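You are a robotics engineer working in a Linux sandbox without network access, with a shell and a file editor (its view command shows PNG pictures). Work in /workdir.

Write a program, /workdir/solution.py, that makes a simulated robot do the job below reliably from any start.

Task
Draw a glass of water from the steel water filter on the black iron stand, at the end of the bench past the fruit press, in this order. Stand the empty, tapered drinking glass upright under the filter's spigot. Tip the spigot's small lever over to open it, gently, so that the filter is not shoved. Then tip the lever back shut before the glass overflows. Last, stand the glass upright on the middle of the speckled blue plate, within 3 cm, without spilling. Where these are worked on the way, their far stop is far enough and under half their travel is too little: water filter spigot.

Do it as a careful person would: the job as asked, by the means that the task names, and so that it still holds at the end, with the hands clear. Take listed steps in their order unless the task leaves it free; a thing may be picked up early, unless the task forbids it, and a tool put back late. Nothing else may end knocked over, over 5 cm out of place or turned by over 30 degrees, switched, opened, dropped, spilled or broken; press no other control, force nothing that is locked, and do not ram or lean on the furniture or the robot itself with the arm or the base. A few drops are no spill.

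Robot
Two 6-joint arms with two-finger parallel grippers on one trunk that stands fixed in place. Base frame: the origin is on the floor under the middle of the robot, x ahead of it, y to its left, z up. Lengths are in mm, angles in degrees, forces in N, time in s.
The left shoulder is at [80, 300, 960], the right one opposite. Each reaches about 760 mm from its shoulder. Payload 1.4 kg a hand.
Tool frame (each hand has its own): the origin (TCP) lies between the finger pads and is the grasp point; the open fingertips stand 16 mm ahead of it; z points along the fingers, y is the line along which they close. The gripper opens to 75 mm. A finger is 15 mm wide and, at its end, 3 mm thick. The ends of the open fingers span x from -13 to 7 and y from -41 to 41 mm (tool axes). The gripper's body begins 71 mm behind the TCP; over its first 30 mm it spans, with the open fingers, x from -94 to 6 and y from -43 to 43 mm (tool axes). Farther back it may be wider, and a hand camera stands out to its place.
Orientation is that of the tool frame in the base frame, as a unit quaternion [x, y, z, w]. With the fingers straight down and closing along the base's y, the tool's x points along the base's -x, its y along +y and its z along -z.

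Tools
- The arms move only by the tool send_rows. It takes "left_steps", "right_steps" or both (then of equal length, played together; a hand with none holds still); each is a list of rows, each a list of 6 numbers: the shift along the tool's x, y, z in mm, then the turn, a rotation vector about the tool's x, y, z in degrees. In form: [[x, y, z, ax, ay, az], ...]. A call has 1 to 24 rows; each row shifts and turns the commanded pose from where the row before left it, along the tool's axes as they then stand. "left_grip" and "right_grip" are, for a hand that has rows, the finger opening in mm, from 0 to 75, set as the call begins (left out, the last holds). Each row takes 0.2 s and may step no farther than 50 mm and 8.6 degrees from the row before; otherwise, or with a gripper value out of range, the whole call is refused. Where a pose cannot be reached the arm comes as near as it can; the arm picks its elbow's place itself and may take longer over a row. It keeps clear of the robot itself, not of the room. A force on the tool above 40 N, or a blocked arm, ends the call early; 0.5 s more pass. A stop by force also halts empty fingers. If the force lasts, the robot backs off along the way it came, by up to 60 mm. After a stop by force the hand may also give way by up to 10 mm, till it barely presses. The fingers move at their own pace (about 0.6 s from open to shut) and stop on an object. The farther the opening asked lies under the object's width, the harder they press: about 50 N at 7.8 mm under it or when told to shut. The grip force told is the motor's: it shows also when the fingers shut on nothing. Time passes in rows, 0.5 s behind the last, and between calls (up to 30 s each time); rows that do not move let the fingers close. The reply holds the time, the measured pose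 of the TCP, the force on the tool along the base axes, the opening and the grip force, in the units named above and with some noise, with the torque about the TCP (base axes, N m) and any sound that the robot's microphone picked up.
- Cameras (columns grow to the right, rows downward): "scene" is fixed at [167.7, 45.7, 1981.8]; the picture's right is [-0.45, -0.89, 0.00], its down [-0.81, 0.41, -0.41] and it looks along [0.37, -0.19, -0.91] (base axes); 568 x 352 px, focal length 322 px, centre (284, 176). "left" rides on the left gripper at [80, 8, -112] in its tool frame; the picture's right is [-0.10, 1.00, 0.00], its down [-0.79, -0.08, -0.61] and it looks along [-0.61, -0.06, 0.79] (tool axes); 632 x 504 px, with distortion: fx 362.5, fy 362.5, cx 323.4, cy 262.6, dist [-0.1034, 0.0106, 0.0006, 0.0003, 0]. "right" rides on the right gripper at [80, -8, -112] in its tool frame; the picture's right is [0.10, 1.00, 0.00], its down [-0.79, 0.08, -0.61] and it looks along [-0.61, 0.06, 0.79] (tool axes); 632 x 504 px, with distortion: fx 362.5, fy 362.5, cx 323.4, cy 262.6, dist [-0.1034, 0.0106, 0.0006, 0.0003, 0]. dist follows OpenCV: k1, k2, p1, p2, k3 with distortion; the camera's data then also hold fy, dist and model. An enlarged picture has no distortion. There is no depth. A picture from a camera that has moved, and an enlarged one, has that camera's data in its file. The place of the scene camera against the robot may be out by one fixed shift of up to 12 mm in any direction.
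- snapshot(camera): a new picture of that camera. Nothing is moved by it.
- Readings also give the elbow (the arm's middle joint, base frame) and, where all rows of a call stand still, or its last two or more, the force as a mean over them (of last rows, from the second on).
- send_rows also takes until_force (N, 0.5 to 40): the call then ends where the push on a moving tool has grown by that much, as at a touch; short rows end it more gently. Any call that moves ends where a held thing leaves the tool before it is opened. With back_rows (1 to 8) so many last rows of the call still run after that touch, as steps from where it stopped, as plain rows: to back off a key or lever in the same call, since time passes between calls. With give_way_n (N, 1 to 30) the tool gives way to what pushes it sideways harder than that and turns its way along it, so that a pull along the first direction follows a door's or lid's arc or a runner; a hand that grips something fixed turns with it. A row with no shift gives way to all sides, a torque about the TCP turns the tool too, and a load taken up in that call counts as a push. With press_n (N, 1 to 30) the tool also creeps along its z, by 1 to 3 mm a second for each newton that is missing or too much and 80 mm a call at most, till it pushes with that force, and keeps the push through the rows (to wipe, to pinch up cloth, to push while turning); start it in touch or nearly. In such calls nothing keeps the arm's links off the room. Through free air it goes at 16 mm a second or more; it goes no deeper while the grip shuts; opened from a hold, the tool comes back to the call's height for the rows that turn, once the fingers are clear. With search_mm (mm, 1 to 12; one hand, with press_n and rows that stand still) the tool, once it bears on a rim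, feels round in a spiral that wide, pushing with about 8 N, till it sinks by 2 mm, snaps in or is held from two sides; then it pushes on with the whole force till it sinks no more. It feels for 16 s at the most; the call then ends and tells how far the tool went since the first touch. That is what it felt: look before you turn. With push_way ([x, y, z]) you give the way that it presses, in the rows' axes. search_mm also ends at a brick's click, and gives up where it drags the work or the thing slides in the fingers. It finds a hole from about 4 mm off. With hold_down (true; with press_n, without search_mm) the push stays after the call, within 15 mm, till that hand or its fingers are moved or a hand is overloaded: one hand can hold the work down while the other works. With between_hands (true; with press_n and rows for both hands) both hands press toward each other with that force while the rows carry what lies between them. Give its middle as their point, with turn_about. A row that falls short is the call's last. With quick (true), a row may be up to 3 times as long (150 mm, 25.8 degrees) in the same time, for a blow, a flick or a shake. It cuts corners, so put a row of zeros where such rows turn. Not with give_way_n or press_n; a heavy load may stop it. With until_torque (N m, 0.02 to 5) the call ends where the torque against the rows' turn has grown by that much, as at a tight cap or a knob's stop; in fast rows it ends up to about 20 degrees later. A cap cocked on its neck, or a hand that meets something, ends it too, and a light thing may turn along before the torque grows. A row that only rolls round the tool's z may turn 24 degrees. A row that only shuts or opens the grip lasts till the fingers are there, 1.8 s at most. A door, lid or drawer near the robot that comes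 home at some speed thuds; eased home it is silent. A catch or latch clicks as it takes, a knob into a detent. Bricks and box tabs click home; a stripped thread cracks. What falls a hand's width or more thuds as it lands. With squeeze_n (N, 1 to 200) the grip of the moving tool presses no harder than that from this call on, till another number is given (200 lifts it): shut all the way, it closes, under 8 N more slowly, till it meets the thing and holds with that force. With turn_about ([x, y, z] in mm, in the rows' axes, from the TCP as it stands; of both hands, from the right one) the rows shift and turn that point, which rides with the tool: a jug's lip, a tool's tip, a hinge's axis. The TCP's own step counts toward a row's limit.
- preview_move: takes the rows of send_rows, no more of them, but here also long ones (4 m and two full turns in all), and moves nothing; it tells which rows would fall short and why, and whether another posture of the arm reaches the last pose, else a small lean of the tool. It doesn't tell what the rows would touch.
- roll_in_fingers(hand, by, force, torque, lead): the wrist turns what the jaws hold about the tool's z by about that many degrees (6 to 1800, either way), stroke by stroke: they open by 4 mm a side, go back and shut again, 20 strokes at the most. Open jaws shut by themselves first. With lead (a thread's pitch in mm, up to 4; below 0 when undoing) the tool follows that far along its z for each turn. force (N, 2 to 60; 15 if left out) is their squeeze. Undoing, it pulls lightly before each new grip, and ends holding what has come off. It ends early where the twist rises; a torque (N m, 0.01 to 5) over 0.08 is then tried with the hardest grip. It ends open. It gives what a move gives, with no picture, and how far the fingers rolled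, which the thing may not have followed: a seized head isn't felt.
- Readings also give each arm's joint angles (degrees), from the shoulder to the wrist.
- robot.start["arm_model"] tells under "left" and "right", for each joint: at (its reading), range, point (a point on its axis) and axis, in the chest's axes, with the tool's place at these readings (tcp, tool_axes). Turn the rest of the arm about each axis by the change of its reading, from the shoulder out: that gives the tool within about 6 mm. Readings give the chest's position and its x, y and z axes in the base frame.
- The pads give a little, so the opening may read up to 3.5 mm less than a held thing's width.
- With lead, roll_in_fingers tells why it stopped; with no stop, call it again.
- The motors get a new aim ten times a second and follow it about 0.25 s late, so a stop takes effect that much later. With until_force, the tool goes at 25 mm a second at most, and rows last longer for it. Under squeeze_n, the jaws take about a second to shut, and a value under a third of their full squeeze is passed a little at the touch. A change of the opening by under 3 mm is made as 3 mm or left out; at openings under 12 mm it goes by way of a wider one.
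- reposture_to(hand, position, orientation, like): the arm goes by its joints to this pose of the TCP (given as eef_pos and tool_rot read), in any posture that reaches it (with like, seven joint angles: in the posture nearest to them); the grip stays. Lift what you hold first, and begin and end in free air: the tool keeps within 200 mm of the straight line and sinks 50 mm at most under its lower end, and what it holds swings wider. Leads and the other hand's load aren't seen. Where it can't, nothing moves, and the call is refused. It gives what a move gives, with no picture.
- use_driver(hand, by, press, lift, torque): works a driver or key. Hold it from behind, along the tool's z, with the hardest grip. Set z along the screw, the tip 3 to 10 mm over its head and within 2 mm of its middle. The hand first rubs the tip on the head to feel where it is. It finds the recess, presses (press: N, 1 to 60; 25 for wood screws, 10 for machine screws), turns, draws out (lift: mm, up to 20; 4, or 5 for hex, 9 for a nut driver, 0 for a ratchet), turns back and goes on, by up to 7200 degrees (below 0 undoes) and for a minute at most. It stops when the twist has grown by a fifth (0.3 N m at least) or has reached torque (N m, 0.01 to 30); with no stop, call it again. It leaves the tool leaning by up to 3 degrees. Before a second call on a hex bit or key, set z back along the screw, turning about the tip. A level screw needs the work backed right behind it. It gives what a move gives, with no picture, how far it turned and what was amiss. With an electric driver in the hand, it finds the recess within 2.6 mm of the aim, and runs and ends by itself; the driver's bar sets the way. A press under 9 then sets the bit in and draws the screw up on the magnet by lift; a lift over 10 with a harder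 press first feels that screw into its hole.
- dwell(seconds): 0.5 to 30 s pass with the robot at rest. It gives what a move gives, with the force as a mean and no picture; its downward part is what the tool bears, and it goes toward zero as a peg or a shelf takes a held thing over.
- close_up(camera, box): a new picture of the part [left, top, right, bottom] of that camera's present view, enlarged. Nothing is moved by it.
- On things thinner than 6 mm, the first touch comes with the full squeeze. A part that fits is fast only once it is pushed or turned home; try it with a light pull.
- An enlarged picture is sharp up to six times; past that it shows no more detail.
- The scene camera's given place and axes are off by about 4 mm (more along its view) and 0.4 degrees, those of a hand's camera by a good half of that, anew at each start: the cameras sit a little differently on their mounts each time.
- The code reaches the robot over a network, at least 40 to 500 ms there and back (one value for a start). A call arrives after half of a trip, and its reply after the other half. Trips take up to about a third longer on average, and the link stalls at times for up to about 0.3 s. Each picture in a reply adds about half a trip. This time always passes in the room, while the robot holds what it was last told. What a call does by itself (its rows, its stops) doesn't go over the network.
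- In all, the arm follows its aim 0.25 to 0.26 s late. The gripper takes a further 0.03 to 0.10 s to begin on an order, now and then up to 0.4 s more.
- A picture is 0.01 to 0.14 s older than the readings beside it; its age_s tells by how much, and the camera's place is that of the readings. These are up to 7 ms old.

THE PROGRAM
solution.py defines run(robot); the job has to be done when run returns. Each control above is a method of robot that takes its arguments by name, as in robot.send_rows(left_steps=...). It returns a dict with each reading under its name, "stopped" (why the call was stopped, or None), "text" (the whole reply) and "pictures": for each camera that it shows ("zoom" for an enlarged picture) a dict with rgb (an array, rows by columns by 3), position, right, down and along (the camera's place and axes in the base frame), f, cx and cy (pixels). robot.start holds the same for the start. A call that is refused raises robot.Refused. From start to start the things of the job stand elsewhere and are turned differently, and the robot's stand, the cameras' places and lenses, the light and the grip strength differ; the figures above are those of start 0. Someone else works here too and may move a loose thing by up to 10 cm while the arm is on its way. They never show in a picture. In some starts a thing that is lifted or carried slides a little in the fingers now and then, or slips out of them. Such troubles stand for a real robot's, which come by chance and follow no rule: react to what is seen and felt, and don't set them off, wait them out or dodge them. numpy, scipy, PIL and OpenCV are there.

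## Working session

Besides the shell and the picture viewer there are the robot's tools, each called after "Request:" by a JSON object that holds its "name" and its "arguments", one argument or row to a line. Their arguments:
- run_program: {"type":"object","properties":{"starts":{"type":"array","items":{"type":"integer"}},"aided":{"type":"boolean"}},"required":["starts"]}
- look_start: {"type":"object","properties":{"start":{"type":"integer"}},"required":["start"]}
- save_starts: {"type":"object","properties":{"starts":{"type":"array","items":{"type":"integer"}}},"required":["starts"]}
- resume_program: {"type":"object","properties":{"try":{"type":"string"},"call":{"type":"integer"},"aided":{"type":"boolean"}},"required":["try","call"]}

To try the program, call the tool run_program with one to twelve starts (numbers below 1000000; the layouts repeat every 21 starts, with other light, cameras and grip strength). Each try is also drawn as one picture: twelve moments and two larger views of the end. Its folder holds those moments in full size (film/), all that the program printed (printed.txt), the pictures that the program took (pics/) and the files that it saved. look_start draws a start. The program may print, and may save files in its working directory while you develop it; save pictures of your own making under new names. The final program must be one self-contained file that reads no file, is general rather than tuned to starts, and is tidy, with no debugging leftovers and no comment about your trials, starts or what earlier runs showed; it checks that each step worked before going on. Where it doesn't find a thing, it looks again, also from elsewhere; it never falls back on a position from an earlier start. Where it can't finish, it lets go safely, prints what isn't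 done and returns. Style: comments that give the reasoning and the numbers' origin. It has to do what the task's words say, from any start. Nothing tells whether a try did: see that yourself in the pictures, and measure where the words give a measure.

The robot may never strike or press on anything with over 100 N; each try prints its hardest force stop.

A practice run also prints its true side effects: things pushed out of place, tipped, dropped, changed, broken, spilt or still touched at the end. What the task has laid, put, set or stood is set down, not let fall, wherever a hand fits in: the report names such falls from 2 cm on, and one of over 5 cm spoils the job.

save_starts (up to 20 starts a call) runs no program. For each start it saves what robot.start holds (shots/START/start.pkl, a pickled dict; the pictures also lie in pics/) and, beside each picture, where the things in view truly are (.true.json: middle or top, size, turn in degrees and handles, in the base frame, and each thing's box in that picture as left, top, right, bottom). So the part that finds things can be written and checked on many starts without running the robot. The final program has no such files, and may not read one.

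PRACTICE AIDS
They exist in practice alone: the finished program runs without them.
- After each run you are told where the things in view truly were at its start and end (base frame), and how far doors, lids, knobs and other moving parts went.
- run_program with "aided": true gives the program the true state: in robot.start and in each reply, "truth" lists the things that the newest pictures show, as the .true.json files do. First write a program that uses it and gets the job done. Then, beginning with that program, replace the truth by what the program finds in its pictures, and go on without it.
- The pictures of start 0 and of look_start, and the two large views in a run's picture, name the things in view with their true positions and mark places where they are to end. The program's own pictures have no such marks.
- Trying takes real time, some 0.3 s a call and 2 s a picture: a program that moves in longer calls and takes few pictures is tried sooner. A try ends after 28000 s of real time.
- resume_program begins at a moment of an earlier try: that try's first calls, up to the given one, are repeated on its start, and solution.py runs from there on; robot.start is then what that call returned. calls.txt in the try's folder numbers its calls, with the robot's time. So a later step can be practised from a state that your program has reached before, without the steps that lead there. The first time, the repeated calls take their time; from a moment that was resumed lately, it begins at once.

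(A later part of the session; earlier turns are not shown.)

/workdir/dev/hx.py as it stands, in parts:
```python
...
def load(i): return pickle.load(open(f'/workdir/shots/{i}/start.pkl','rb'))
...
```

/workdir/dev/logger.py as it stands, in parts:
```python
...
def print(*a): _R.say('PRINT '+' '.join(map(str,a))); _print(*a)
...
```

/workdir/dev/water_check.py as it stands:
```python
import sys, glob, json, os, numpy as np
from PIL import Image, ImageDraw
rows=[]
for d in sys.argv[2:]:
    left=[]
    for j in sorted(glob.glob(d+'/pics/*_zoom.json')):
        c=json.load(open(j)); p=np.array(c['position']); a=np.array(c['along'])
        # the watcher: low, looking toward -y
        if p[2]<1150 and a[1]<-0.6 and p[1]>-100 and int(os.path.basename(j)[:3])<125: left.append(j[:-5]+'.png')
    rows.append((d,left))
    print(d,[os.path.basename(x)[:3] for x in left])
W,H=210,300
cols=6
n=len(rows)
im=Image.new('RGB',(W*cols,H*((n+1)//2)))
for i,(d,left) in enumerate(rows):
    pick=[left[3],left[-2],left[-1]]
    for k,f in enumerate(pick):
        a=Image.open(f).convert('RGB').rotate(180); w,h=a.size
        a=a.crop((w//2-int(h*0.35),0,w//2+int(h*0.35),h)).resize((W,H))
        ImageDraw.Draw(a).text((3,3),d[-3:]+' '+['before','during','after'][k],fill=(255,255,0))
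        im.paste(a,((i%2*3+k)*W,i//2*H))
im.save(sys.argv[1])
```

View /workdir/v/w1.png

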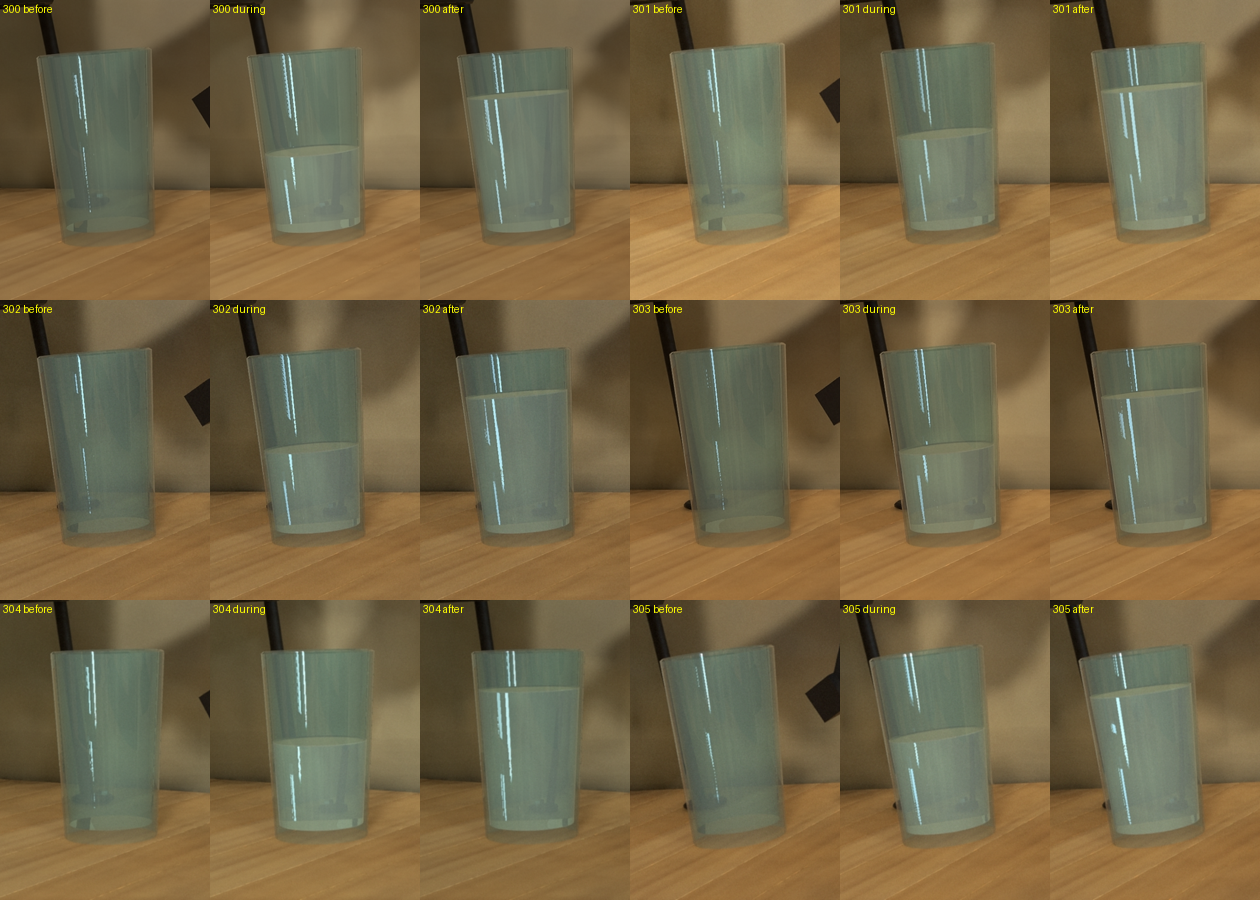

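View /workdir/v/w2.png

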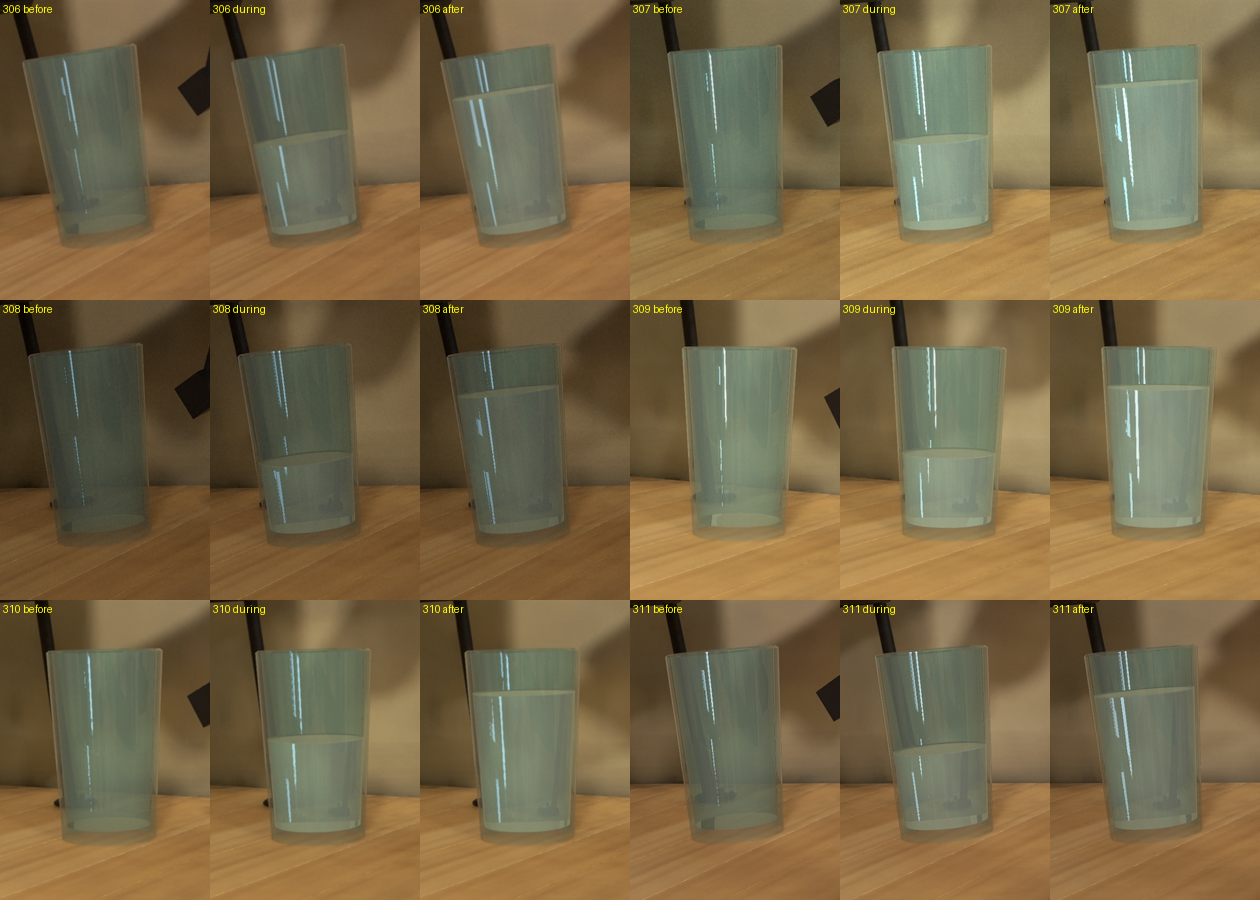

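Request:
{"name": "run_program", "arguments": {
  "starts": [312,313,314,315,316,317,318,319,320]
}}

```text
start 312: the program ran to its end; ended at 190 s after 122 calls; force stops 0; side effects: none; picture: runs/036_start312/film.png
truly, at the start (base frame, mm): drinking glass middle [473.0, -395.0, 968.0], turned 4.0 degrees; spot under the filter spigot top [685.0, -450.0, 910.0], turned -90.0 degrees; water filter spigot middle [690.0, -450.0, 1116.0], turned to -0.0 degrees (shut 0.0, open 50.0); dinner plate middle [597.0, 34.0, 921.0], turned 82.0 degrees; coffee bean jar middle [500.0, 285.0, 960.0], turned 90.0 degrees; mug middle [471.0, 475.0, 954.0], turned 180.0 degrees; mug middle [610.0, 404.0, 954.0], turned 90.0 degrees; fifth bench cabinet drawer middle [644.0, -230.0, 755.0], slid to 0.0 (shut 0.0, open 410.0); fourth bench cabinet top drawer middle [644.0, 510.0, 755.0], slid to 0.0 (shut 0.0, open 410.0); coffee mill crank middle [675.0, 150.0, 1073.0], turned to 0.0 degrees (shut 0.0, open 360.0)
truly, at the end (base frame, mm): drinking glass middle [595.0, 32.0, 973.0], turned 53.0 degrees; spot under the filter spigot top [685.0, -450.0, 910.0], turned -90.0 degrees; water filter spigot middle [691.0, -450.0, 1116.0], turned to 0.0 degrees (shut 0.0, open 50.0); dinner plate middle [597.0, 34.0, 921.0], turned 82.0 degrees; coffee bean jar middle [500.0, 285.0, 960.0], turned 90.0 degrees; mug middle [471.0, 475.0, 954.0], turned 180.0 degrees; mug middle [610.0, 404.0, 954.0], turned 90.0 degrees; coffee mill crank middle [675.0, 150.0, 1073.0], turned to 0.0 degrees (shut 0.0, open 360.0)
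truly, parts that move: water filter spigot turns from 0 (shut) to 50 (open) degrees: -0 at the start, -0 to 50 on the way, 0 at the end; fifth bench cabinet drawer slides from 0 (shut) to 410 (open) mm: 0 at the start, 0 to 0 on the way, 0 at the end; fourth bench cabinet top drawer slides from 0 (shut) to 410 (open) mm: 0 at the start, 0 to 0 on the way, 0 at the end; coffee mill crank turns from 0 (shut) to 360 (open) degrees: 0 at the start, 0 to 0 on the way, 0 at the end; fruit press lever turns from 0 (shut) to 75 (open) degrees: 0 at the start, 0 to 0 on the way, 0 at the end; grain mill crank turns from 0 (shut) to 360 (open) degrees: 0 at the start, 0 to 0 on the way, 0 at the end
The glass holds about 213 ml.
The glass stands 3 mm from the plate's middle.

start 313: the program ran to its end; ended at 253 s after 153 calls; force stops 0; side effects: none; picture: runs/036_start313/film.png
truly, at the start (base frame, mm): drinking glass middle [541.0, -426.0, 968.0], turned -157.0 degrees; spot under the filter spigot top [685.0, -450.0, 910.0], turned -90.0 degrees; dinner plate middle [499.0, -32.0, 921.0], turned -2.0 degrees; mug middle [471.0, 348.0, 954.0], turned 180.0 degrees; coffee bean jar middle [500.0, 158.0, 960.0], turned 90.0 degrees; dent corn jar middle [500.0, 488.0, 960.0], turned 90.0 degrees; mug middle [610.0, 277.0, 954.0], turned 90.0 degrees; fifth bench cabinet drawer middle [644.0, -230.0, 755.0], slid to 0.0 (shut 0.0, open 410.0); fourth bench cabinet top drawer middle [644.0, 510.0, 755.0], slid to 0.0 (shut 0.0, open 410.0); coffee mill crank middle [675.0, 150.0, 1073.0], turned to 0.0 degrees (shut 0.0, open 360.0)
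truly, at the end (base frame, mm): drinking glass middle [494.0, -31.0, 973.0], turned -112.0 degrees; spot under the filter spigot top [685.0, -450.0, 910.0], turned -90.0 degrees; dinner plate middle [499.0, -32.0, 921.0], turned -2.0 degrees; mug middle [471.0, 348.0, 954.0], turned 180.0 degrees; coffee bean jar middle [500.0, 158.0, 960.0], turned 90.0 degrees; dent corn jar middle [500.0, 488.0, 960.0], turned 90.0 degrees; mug middle [610.0, 277.0, 954.0], turned 90.0 degrees; coffee mill crank middle [675.0, 150.0, 1073.0], turned to 0.0 degrees (shut 0.0, open 360.0); grain mill crank middle [687.0, 480.0, 1091.0], turned to 0.0 degrees (shut 0.0, open 360.0)
truly, parts that move: fifth bench cabinet drawer slides from 0 (shut) to 410 (open) mm: 0 at the start, 0 to 0 on the way, 0 at the end; fourth bench cabinet top drawer slides from 0 (shut) to 410 (open) mm: 0 at the start, 0 to 0 on the way, 0 at the end; coffee mill crank turns from 0 (shut) to 360 (open) degrees: 0 at the start, 0 to 0 on the way, 0 at the end; water filter spigot turns from 0 (shut) to 50 (open) degrees: -0 at the start, -0 to 0.1 on the way, 0 at the end; fruit press lever turns from 0 (shut) to 75 (open) degrees: 0 at the start, 0 to 0 on the way, 0 at the end; grain mill crank turns from 0 (shut) to 360 (open) degrees: 0 at the start, 0 to 0 on the way, 0 at the end
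The glass holds about 216 ml.
Trouble: the glass has slid in the fingers
The glass stands 5 mm from the plate's middle.

start 314: the program ran to its end; ended at 168 s after 127 calls; force stops 0; side effects: none; picture: runs/036_start314/film.png
truly, at the start (base frame, mm): drinking glass middle [488.0, -261.0, 968.0], turned -30.0 degrees; spot under the filter spigot top [685.0, -450.0, 910.0], turned -90.0 degrees; water filter spigot middle [690.0, -450.0, 1116.0], turned to -0.0 degrees (shut 0.0, open 50.0); dinner plate middle [505.0, -21.0, 921.0], turned 88.0 degrees; mug middle [471.0, 367.0, 954.0], turned 180.0 degrees; coffee bean jar middle [500.0, 177.0, 960.0], turned 90.0 degrees; dent corn jar middle [500.0, 507.0, 960.0], turned 90.0 degrees; fifth bench cabinet drawer middle [644.0, -230.0, 755.0], slid to 0.0 (shut 0.0, open 410.0); fourth bench cabinet top drawer middle [644.0, 510.0, 755.0], slid to 0.0 (shut 0.0, open 410.0)
truly, at the end (base frame, mm): drinking glass middle [504.0, -21.0, 973.0], turned -3.0 degrees; spot under the filter spigot top [685.0, -450.0, 910.0], turned -90.0 degrees; water filter spigot middle [690.0, -450.0, 1116.0], turned to 0.0 degrees (shut 0.0, open 50.0); dinner plate middle [505.0, -21.0, 921.0], turned 88.0 degrees; mug middle [471.0, 367.0, 954.0], turned 180.0 degrees; coffee bean jar middle [500.0, 177.0, 960.0], turned 90.0 degrees; dent corn jar middle [500.0, 507.0, 960.0], turned 90.0 degrees; mug middle [610.0, 296.0, 954.0], turned 90.0 degrees; coffee mill crank middle [675.0, 150.0, 1073.0], turned to 0.0 degrees (shut 0.0, open 360.0)
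truly, parts that move: water filter spigot turns from 0 (shut) to 50 (open) degrees: -0 at the start, -0 to 50 on the way, 0 at the end; fifth bench cabinet drawer slides from 0 (shut) to 410 (open) mm: 0 at the start, 0 to 0 on the way, 0 at the end; fourth bench cabinet top drawer slides from 0 (shut) to 410 (open) mm: 0 at the start, 0 to 0 on the way, 0 at the end; fruit press lever turns from 0 (shut) to 75 (open) degrees: 0 at the start, 0 to 0 on the way, 0 at the end; coffee mill crank turns from 0 (shut) to 360 (open) degrees: 0 at the start, 0 to 0 on the way, 0 at the end; grain mill crank turns from 0 (shut) to 360 (open) degrees: 0 at the start, 0 to 0 on the way, 0 at the end
The glass holds about 216 ml.
The glass stands 2 mm from the plate's middle.

start 315: the program ran to its end; ended at 213 s after 126 calls; force stops 0; side effects: none; picture: runs/036_start315/film.png
truly, at the start (base frame, mm): drinking glass middle [553.0, -144.0, 968.0], turned -28.0 degrees; spot under the filter spigot top [685.0, -450.0, 910.0], turned -90.0 degrees; water filter spigot middle [690.0, -450.0, 1116.0], turned to -0.0 degrees (shut 0.0, open 50.0); dinner plate middle [520.0, 86.0, 921.0], turned 23.0 degrees; coffee bean jar middle [500.0, 341.0, 960.0], turned 90.0 degrees; mug middle [471.0, 531.0, 954.0], turned 180.0 degrees; mug middle [610.0, 460.0, 954.0], turned 90.0 degrees; fifth bench cabinet drawer middle [644.0, -230.0, 755.0], slid to 0.0 (shut 0.0, open 410.0); fourth bench cabinet top drawer middle [644.0, 510.0, 755.0], slid to 0.0 (shut 0.0, open 410.0)
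truly, at the end (base frame, mm): drinking glass middle [518.0, 82.0, 973.0], turned 2.0 degrees; spot under the filter spigot top [685.0, -450.0, 910.0], turned -90.0 degrees; water filter spigot middle [691.0, -450.0, 1116.0], turned to 0.0 degrees (shut 0.0, open 50.0); dinner plate middle [520.0, 86.0, 921.0], turned 22.0 degrees; coffee bean jar middle [500.0, 341.0, 960.0], turned 90.0 degrees; mug middle [471.0, 531.0, 954.0], turned 180.0 degrees; mug middle [610.0, 460.0, 954.0], turned 90.0 degrees; coffee mill crank middle [675.0, 150.0, 1073.0], turned to 0.0 degrees (shut 0.0, open 360.0)
truly, parts that move: water filter spigot turns from 0 (shut) to 50 (open) degrees: -0 at the start, -0 to 50 on the way, 0 at the end; fifth bench cabinet drawer slides from 0 (shut) to 410 (open) mm: 0 at the start, 0 to 0 on the way, 0 at the end; fourth bench cabinet top drawer slides from 0 (shut) to 410 (open) mm: 0 at the start, 0 to 0 on the way, 0 at the end; fruit press lever turns from 0 (shut) to 75 (open) degrees: 0 at the start, 0 to 0 on the way, 0 at the end; coffee mill crank turns from 0 (shut) to 360 (open) degrees: 0 at the start, 0 to 0 on the way, 0 at the end; grain mill crank turns from 0 (shut) to 360 (open) degrees: 0 at the start, 0 to 0 on the way, 0 at the end
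The glass holds about 219 ml.
The glass stands 5 mm from the plate's middle.

start 316: the program ran to its end; ended at 169 s after 130 calls; force stops 0; side effects: none; picture: runs/036_start316/film.png
truly, at the start (base frame, mm): drinking glass middle [536.0, -243.0, 968.0], turned 88.0 degrees; spot under the filter spigot top [685.0, -450.0, 910.0], turned -90.0 degrees; water filter spigot middle [690.0, -450.0, 1116.0], turned to -0.0 degrees (shut 0.0, open 50.0); dinner plate middle [501.0, -8.0, 921.0], turned 172.0 degrees; mug middle [471.0, 360.0, 954.0], turned 180.0 degrees; coffee bean jar middle [500.0, 170.0, 960.0], turned 90.0 degrees; dent corn jar middle [500.0, 500.0, 960.0], turned 90.0 degrees; fifth bench cabinet drawer middle [644.0, -230.0, 755.0], slid to 0.0 (shut 0.0, open 410.0); fourth bench cabinet top drawer middle [644.0, 510.0, 755.0], slid to 0.0 (shut 0.0, open 410.0)
truly, at the end (base frame, mm): drinking glass middle [497.0, -7.0, 973.0], turned 108.0 degrees; spot under the filter spigot top [685.0, -450.0, 910.0], turned -90.0 degrees; water filter spigot middle [691.0, -450.0, 1116.0], turned to 0.0 degrees (shut 0.0, open 50.0); dinner plate middle [501.0, -8.0, 921.0], turned 172.0 degrees; mug middle [471.0, 360.0, 954.0], turned 180.0 degrees; coffee bean jar middle [500.0, 170.0, 960.0], turned 90.0 degrees; dent corn jar middle [500.0, 500.0, 960.0], turned 90.0 degrees; mug middle [610.0, 289.0, 954.0], turned 90.0 degrees; coffee mill crank middle [675.0, 150.0, 1073.0], turned to 0.0 degrees (shut 0.0, open 360.0)
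truly, parts that move: water filter spigot turns from 0 (shut) to 50 (open) degrees: -0 at the start, -0 to 50 on the way, 0 at the end; fifth bench cabinet drawer slides from 0 (shut) to 410 (open) mm: 0 at the start, 0 to 0 on the way, 0 at the end; fourth bench cabinet top drawer slides from 0 (shut) to 410 (open) mm: 0 at the start, 0 to 0 on the way, 0 at the end; fruit press lever turns from 0 (shut) to 75 (open) degrees: 0 at the start, 0 to 0 on the way, 0 at the end; coffee mill crank turns from 0 (shut) to 360 (open) degrees: 0 at the start, 0 to 0 on the way, 0 at the end; grain mill crank turns from 0 (shut) to 360 (open) degrees: 0 at the start, 0 to 0 on the way, 0 at the end
The glass holds about 213 ml.
The glass stands 5 mm from the plate's middle.

start 317: the program ran to its end; ended at 294 s after 184 calls; force stops 0; side effects: none; picture: runs/036_start317/film.png
truly, at the start (base frame, mm): drinking glass middle [532.0, -91.0, 968.0], turned 146.0 degrees; spot under the filter spigot top [685.0, -450.0, 910.0], turned -90.0 degrees; dinner plate middle [493.0, 119.0, 921.0], turned -87.0 degrees; coffee bean jar middle [500.0, 350.0, 960.0], turned 90.0 degrees; mug middle [471.0, 540.0, 954.0], turned 180.0 degrees; mug middle [610.0, 469.0, 954.0], turned 90.0 degrees; fifth bench cabinet drawer middle [644.0, -230.0, 755.0], slid to 0.0 (shut 0.0, open 410.0); fourth bench cabinet top drawer middle [644.0, 510.0, 755.0], slid to 0.0 (shut 0.0, open 410.0); dent corn jar middle [500.0, 680.0, 960.0], turned 90.0 degrees; coffee mill crank middle [675.0, 150.0, 1073.0], turned to 0.0 degrees (shut 0.0, open 360.0)
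truly, at the end (base frame, mm): drinking glass middle [484.0, 114.0, 973.0], turned 153.0 degrees; spot under the filter spigot top [685.0, -450.0, 910.0], turned -90.0 degrees; dinner plate middle [493.0, 119.0, 921.0], turned -87.0 degrees; coffee bean jar middle [500.0, 350.0, 960.0], turned 90.0 degrees; mug middle [471.0, 540.0, 954.0], turned 180.0 degrees; mug middle [610.0, 469.0, 954.0], turned 90.0 degrees; coffee mill crank middle [675.0, 150.0, 1073.0], turned to 0.0 degrees (shut 0.0, open 360.0); grain mill crank middle [687.0, 480.0, 1091.0], turned to 0.0 degrees (shut 0.0, open 360.0); dent corn jar middle [500.0, 680.0, 960.0], turned 90.0 degrees
truly, parts that move: fifth bench cabinet drawer slides from 0 (shut) to 410 (open) mm: 0 at the start, 0 to 0 on the way, 0 at the end; fourth bench cabinet top drawer slides from 0 (shut) to 410 (open) mm: 0 at the start, 0 to 0 on the way, 0 at the end; coffee mill crank turns from 0 (shut) to 360 (open) degrees: 0 at the start, 0 to 0 on the way, 0 at the end; water filter spigot turns from 0 (shut) to 50 (open) degrees: -0 at the start, -0 to -0 on the way, 0 at the end; fruit press lever turns from 0 (shut) to 75 (open) degrees: 0 at the start, 0 to 0 on the way, 0 at the end; grain mill crank turns from 0 (shut) to 360 (open) degrees: 0 at the start, 0 to 0 on the way, 0 at the end
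Trouble: the glass has slid in the fingers
Trouble: the glass has slid in the fingers
The glass holds about 219 ml.
The glass stands 9 mm from the plate's middle.

start 318: the program ran to its end; ended at 234 s after 152 calls; force stops 0; side effects: none; picture: runs/036_start318/film.png
truly, at the start (base frame, mm): drinking glass middle [449.0, -472.0, 968.0], turned -60.0 degrees; spot under the filter spigot top [685.0, -500.0, 910.0], turned -90.0 degrees; dinner plate middle [513.0, -56.0, 921.0], turned -169.0 degrees; mug middle [471.0, 337.0, 954.0], turned 180.0 degrees; coffee bean jar middle [500.0, 147.0, 960.0], turned 90.0 degrees; dent corn jar middle [500.0, 477.0, 960.0], turned 90.0 degrees; baseboard heater thermostat dial middle [30.0, -647.0, 1215.0], turned to 0.0 degrees (shut 0.0, open 240.0); hanging scale pan middle [-200.0, -443.0, 1014.0], slid to 0.0 (shut 0.0, open 50.0); fourth bench cabinet top drawer middle [644.0, 460.0, 755.0], slid to 0.0 (shut 0.0, open 410.0)
truly, at the end (base frame, mm): drinking glass middle [510.0, -56.0, 973.0], turned -10.0 degrees; spot under the filter spigot top [685.0, -500.0, 910.0], turned -90.0 degrees; dinner plate middle [513.0, -56.0, 921.0], turned -169.0 degrees; mug middle [471.0, 337.0, 954.0], turned 180.0 degrees; coffee bean jar middle [500.0, 147.0, 960.0], turned 90.0 degrees; dent corn jar middle [500.0, 477.0, 960.0], turned 90.0 degrees; mug middle [610.0, 266.0, 954.0], turned 90.0 degrees; coffee mill crank middle [675.0, 100.0, 1073.0], turned to 0.0 degrees (shut 0.0, open 360.0)
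truly, parts that move: baseboard heater thermostat dial turns from 0 (shut) to 240 (open) degrees: 0 at the start, 0 to 0 on the way, 0 at the end; hanging scale pan slides from 0 (shut) to 50 (open) mm: 0 at the start, 0 to 0 on the way, 0 at the end; fourth bench cabinet top drawer slides from 0 (shut) to 410 (open) mm: 0 at the start, 0 to 0 on the way, 0 at the end; water filter spigot turns from 0 (shut) to 50 (open) degrees: -0 at the start, -0 to -0 on the way, 0 at the end; fruit press lever turns from 0 (shut) to 75 (open) degrees: 0 at the start, 0 to 0 on the way, 0 at the end; fifth bench cabinet drawer slides from 0 (shut) to 410 (open) mm: 0 at the start, 0 to 0 on the way, 0 at the end; coffee mill crank turns from 0 (shut) to 360 (open) degrees: 0 at the start, 0 to 0 on the way, 0 at the end; grain mill crank turns from 0 (shut) to 360 (open) degrees: 0 at the start, 0 to 0 on the way, 0 at the end
The glass holds about 219 ml.
Trouble: the glass has slid in the fingers
The glass stands 6 mm from the plate's middle.

start 319: the program ran to its end; ended at 249 s after 152 calls; force stops 0; side effects: none; picture: runs/036_start319/film.png
truly, at the start (base frame, mm): drinking glass middle [586.0, -147.0, 968.0], turned -126.0 degrees; spot under the filter spigot top [685.0, -450.0, 910.0], turned -90.0 degrees; dinner plate middle [594.0, 163.0, 921.0], turned -13.0 degrees; coffee bean jar middle [500.0, 384.0, 960.0], turned 90.0 degrees; mug middle [471.0, 574.0, 954.0], turned 180.0 degrees; mug middle [610.0, 503.0, 954.0], turned 90.0 degrees; fifth bench cabinet drawer middle [644.0, -230.0, 755.0], slid to 0.0 (shut 0.0, open 410.0); fourth bench cabinet top drawer middle [644.0, 510.0, 755.0], slid to 0.0 (shut 0.0,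 open 410.0); coffee mill crank middle [675.0, 150.0, 1073.0], turned to 0.0 degrees (shut 0.0, open 360.0)
truly, at the end (base frame, mm): drinking glass middle [591.0, 168.0, 973.0], turned -97.0 degrees; spot under the filter spigot top [685.0, -450.0, 910.0], turned -90.0 degrees; dinner plate middle [594.0, 163.0, 921.0], turned -12.0 degrees; coffee bean jar middle [500.0, 384.0, 960.0], turned 90.0 degrees; mug middle [471.0, 574.0, 954.0], turned 180.0 degrees; coffee mill crank middle [675.0, 150.0, 1073.0], turned to 0.0 degrees (shut 0.0, open 360.0); mug middle [610.0, 503.0, 954.0], turned 90.0 degrees; grain mill crank middle [687.0, 480.0, 1091.0], turned to 0.0 degrees (shut 0.0, open 360.0)
truly, parts that move: fifth bench cabinet drawer slides from 0 (shut) to 410 (open) mm: 0 at the start, 0 to 0 on the way, 0 at the end; fourth bench cabinet top drawer slides from 0 (shut) to 410 (open) mm: 0 at the start, 0 to 0 on the way, 0 at the end; coffee mill crank turns from 0 (shut) to 360 (open) degrees: 0 at the start, 0 to 0 on the way, 0 at the end; water filter spigot turns from 0 (shut) to 50 (open) degrees: -0 at the start, -0 to -0 on the way, 0 at the end; fruit press lever turns from 0 (shut) to 75 (open) degrees: 0 at the start, 0 to 0 on the way, 0 at the end; grain mill crank turns from 0 (shut) to 360 (open) degrees: 0 at the start, 0 to 0 on the way, 0 at the end
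The glass holds about 213 ml.
The glass stands 7 mm from the plate's middle.

start 320: the program ran to its end; ended at 182 s after 128 calls; force stops 0; side effects: none; picture: runs/036_start320/film.png
truly, at the start (base frame, mm): drinking glass middle [559.0, -404.0, 968.0], turned 20.0 degrees; spot under the filter spigot top [685.0, -450.0, 910.0], turned -90.0 degrees; water filter spigot middle [690.0, -450.0, 1116.0], turned to -0.0 degrees (shut 0.0, open 50.0); dinner plate middle [608.0, 39.0, 921.0], turned -74.0 degrees; coffee bean jar middle [529.0, 230.0, 960.0], turned 90.0 degrees; mug middle [500.0, 420.0, 954.0], turned 180.0 degrees; mug middle [639.0, 349.0, 954.0], turned 90.0 degrees; dent corn jar middle [529.0, 560.0, 960.0], turned 90.0 degrees; fifth bench cabinet drawer middle [644.0, -230.0, 755.0], slid to 0.0 (shut 0.0, open 410.0); fourth bench cabinet top drawer middle [644.0, 510.0, 755.0], slid to 0.0 (shut 0.0, open 410.0); coffee mill crank middle [675.0, 150.0, 1073.0], turned to 0.0 degrees (shut 0.0, open 360.0)
truly, at the end (base frame, mm): drinking glass middle [615.0, 43.0, 973.0], turned 65.0 degrees; spot under the filter spigot top [685.0, -450.0, 910.0], turned -90.0 degrees; dinner plate middle [608.0, 39.0, 921.0], turned -74.0 degrees; coffee bean jar middle [529.0, 230.0, 960.0], turned 90.0 degrees; mug middle [500.0, 420.0, 954.0], turned 180.0 degrees; mug middle [639.0, 349.0, 954.0], turned 90.0 degrees; dent corn jar middle [529.0, 560.0, 960.0], turned 90.0 degrees; coffee mill crank middle [675.0, 150.0, 1073.0], turned to 0.0 degrees (shut 0.0, open 360.0)
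truly, parts that move: water filter spigot turns from 0 (shut) to 50 (open) degrees: -0 at the start, -0 to 50 on the way, 0 at the end; fifth bench cabinet drawer slides from 0 (shut) to 410 (open) mm: 0 at the start, 0 to 0 on the way, 0 at the end; fourth bench cabinet top drawer slides from 0 (shut) to 410 (open) mm: 0 at the start, 0 to 0 on the way, 0 at the end; coffee mill crank turns from 0 (shut) to 360 (open) degrees: 0 at the start, 0 to 0 on the way, 0 at the end; fruit press lever turns from 0 (shut) to 75 (open) degrees: 0 at the start, 0 to 0 on the way, 0 at the end; grain mill crank turns from 0 (shut) to 360 (open) degrees: 0 at the start, 0 to 0 on the way, 0 at the end
The glass holds about 216 ml.
The glass stands 9 mm from the plate's middle.
```

```bash
cd /workdir; python3 dev/water_check.py v/w3.png runs/036_start31[2-9] runs/036_start320 >/dev/null; ls runs/036_start320/film; python3 - <<'EOF'
import glob, json, numpy as np, cv2
for d in sorted(glob.glob('/workdir/runs/03[56]_start*')):
    sc=sorted(glob.glob(d+'/pics/*_scene.png'))
    fm=sorted(glob.glob(d+'/film/*'))
    c=json.load(open(d+'/pics/000_scene.json'))
    a=cv2.imread(fm[0]); 
    print(d[-3:], len(sc), a.shape if a is not None else None, cv2.imread(sc[0]).shape, [f.split('/')[-1] for f in fm[-4:]])
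    break
EOF
```

```text
00_0s.png
01_3s.png
02_23s.png
03_34s.png
04_54s.png
05_72s.png
06_89s.png
07_105s.png
08_122s.png
09_140s.png
10_157s.png
11_182s.png
300 6 (400, 640, 3) (352, 568, 3) ['08_121s.png', '09_145s.png', '10_162s.png', '11_184s.png']Traceback (most recent call last):
  File "/workdir/dev/water_check.py", line 17, in <module>
    pick=[left[3],left[-2],left[-1]]
          ~~~~^^^
IndexError: list index out of range
```

View /workdir/v/w3.png

```text
The path /workdir/v/w3.png does not exist. Please provide a valid path.
```

```bash
cd /workdir; python3 - <<'EOF'
import glob, json, os, numpy as np
for d in sorted(glob.glob('runs/036_start*')):
    out=[]
    for j in sorted(glob.glob(d+'/pics/*_zoom.json')):
        c=json.load(open(j)); p=np.array(c['position']); a=np.array(c['along'])
        if p[2]<1150 and a[1]<-0.55 and p[1]>-150 and p[0]<480: out.append(os.path.basename(j)[:3]+'(%d,%d)'%(p[0],p[1]))
    print(d[-3:],' '.join(out))
EOF
```

```text
312 058(311,135) 059(311,135) 070(310,134) 071(310,134) 077(310,134) 085(310,134)
313 059(318,139) 060(318,139) 073(317,140) 074(317,140) 079(317,140) 087(317,140)
314 056(333,138) 057(333,138) 071(332,138) 072(332,138) 077(332,138) 079(332,138) 081(332,138) 090(332,138)
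315 060(338,141) 061(338,141) 072(337,141) 074(337,141) 079(337,142) 087(337,142)
316 056(304,139) 057(303,139) 073(303,139) 074(303,139) 079(303,139) 082(303,139) 084(303,139) 092(302,139)
317 130(331,144) 131(331,144) 141(331,144) 142(331,144) 147(331,144) 149(331,144) 157(330,144)
318 055(315,91) 056(315,91) 067(315,91) 069(315,91) 074(315,91) 076(315,91) 084(315,91)
319 063(306,134) 064(306,134) 075(306,134) 077(306,134) 082(306,134) 090(306,134) 141(361,65) 143(405,42) 145(431,22) 147(456,2)
320 056(286,139) 057(286,139) 068(286,140) 069(286,140) 074(286,140) 077(286,140) 085(286,140)
```

```bash
cd /workdir; sed -i 's/ and int(os.path.basename(j)\[:3\])<125:/ and p[0]<350 and p[1]>80:/' dev/water_check.py; python3 dev/water_check.py v/w3.png runs/036_start31[2-9] runs/036_start320 >/dev/null
python3 - <<'EOF'
# shift of the filter's tank between the first and last film frames
import glob, json, numpy as np, cv2
tiles=[]
for d in sorted(glob.glob('/workdir/runs/03[56]_start*')):
    fm=sorted(glob.glob(d+'/film/*'))
    a,b=cv2.imread(fm[0]),cv2.imread(fm[-1])
    c=json.load(open(d+'/pics/000_scene.json'))
    s=a.shape[1]/cv2.imread(d+'/pics/000_scene.png').shape[1]
    n=d[-3:]
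    P=np.array([805-(100 if n=='311' else 0),-450-(50 if n=='318' else 0),1180.])-c['position']
    z=P@c['along']; u=(c['cx']+c['f']*(P@c['right'])/z)*s; v=(c['cy']+c['f']*(P@c['down'])/z)*s
    x0,x1,y0,y1=int(u-48),int(u+48),max(int(v-45),0),int(v+50)
    A,B=[cv2.cvtColor(i[y0:y1,x0:x1],cv2.COLOR_BGR2GRAY).astype(np.float32) for i in (a,b)]
    hp=lambda I:cv2.GaussianBlur(I,(0,0),0.8)-cv2.GaussianBlur(I,(0,0),3)
    W=np.eye(2,3,dtype=np.float32)
    cc,W=cv2.findTransformECC(hp(A),hp(B),W,cv2.MOTION_TRANSLATION,(3,100,1e-6),None,1)
    mm=z/(c['f']*s)
    print(n,'shift mm %.1f'%(np.hypot(*W[:,2])*mm),'corr %.2f'%cc)
    t=np.hstack([a[y0:y1,x0:x1],np.clip(cv2.absdiff(a,b)[y0:y1,x0:x1].astype(int)*4,0,255).astype(np.uint8)])
    t=cv2.copyMakeBorder(t,0,100-t.shape[0],0,0,0); cv2.putText(t,n,(2,12),0,0.4,(0,255,255)); tiles.append(t)
while len(tiles)%6: tiles.append(tiles[0]*0)
cv2.imwrite('/workdir/v/f.png',np.vstack([np.hstack(tiles[i:i+6]) for i in range(0,len(tiles),6)]))
EOF
```

```text
300 shift mm 0.4 corr 0.99
301 shift mm 0.1 corr 1.00
302 shift mm 0.4 corr 0.99
303 shift mm 0.3 corr 0.98
304 shift mm 0.0 corr 1.00
305 shift mm 0.2 corr 0.99
306 shift mm 0.0 corr 0.99
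307 shift mm 0.8 corr 0.96
308 shift mm 0.2 corr 0.98
309 shift mm 0.1 corr 1.00
310 shift mm 0.3 corr 0.98
311 shift mm 0.1 corr 0.98
312 shift mm 0.1 corr 0.99
313 shift mm 0.3 corr 0.98
314 shift mm 0.1 corr 1.00
315 shift mm 0.5 corr 0.98
316 shift mm 0.4 corr 0.98
317 shift mm 0.8 corr 0.98
318 shift mm 0.5 corr 0.98
319 shift mm 0.2 corr 0.99
320 shift mm 0.4 corr 0.98
```

View /workdir/v/w3.png

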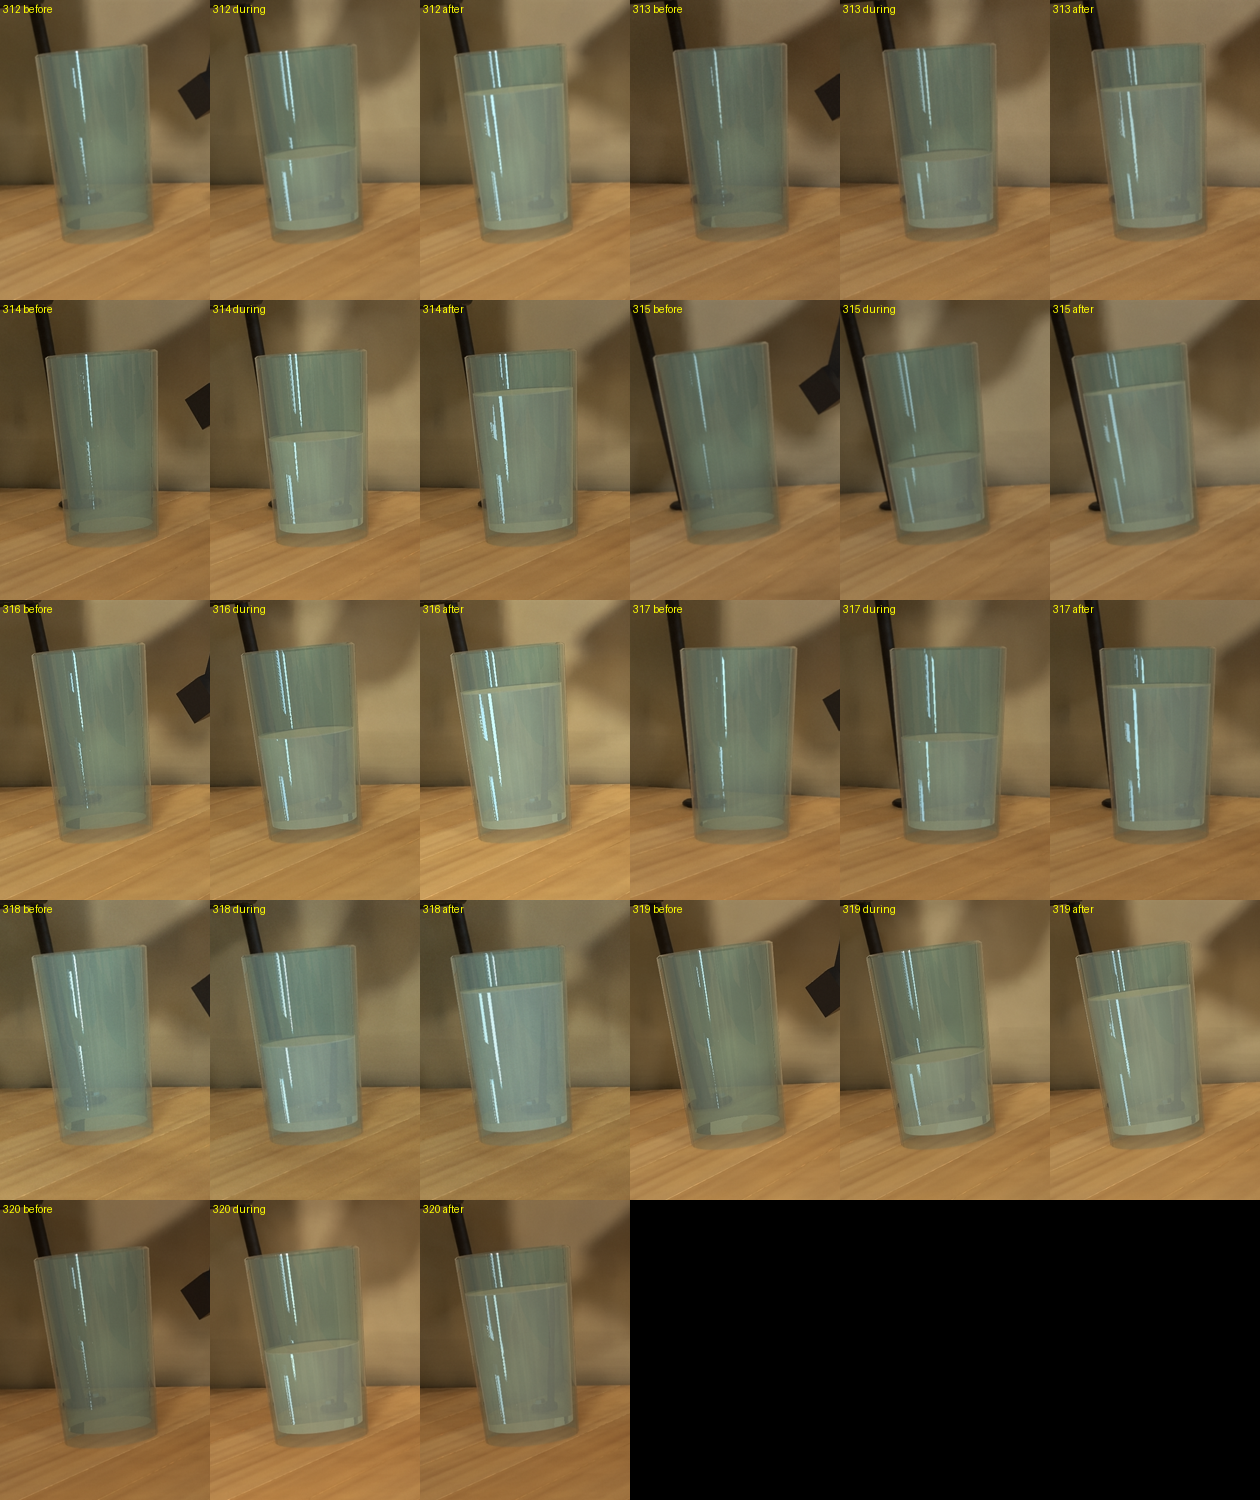

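View /workdir/v/f.png

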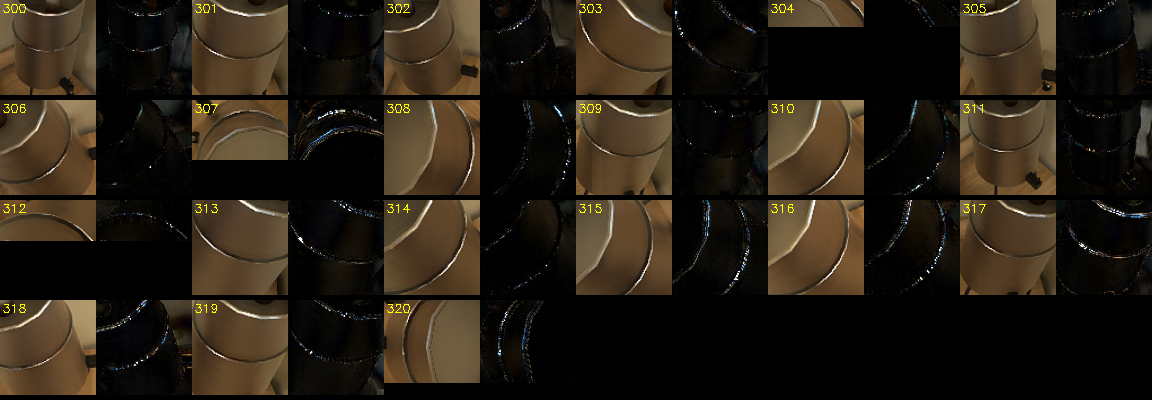

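```bash
cd /workdir; for d in runs/03[56]_start*; do cmp -s solution.py $d/solution.py && echo same; done | uniq -c; cat runs/03[56]_start*/printed.txt | grep -v "^The glass" | sort | uniq -c; cp solution.py dev/final_v2.py
```

```text
     21 same
      7 Trouble: the glass has slid in the fingers
```

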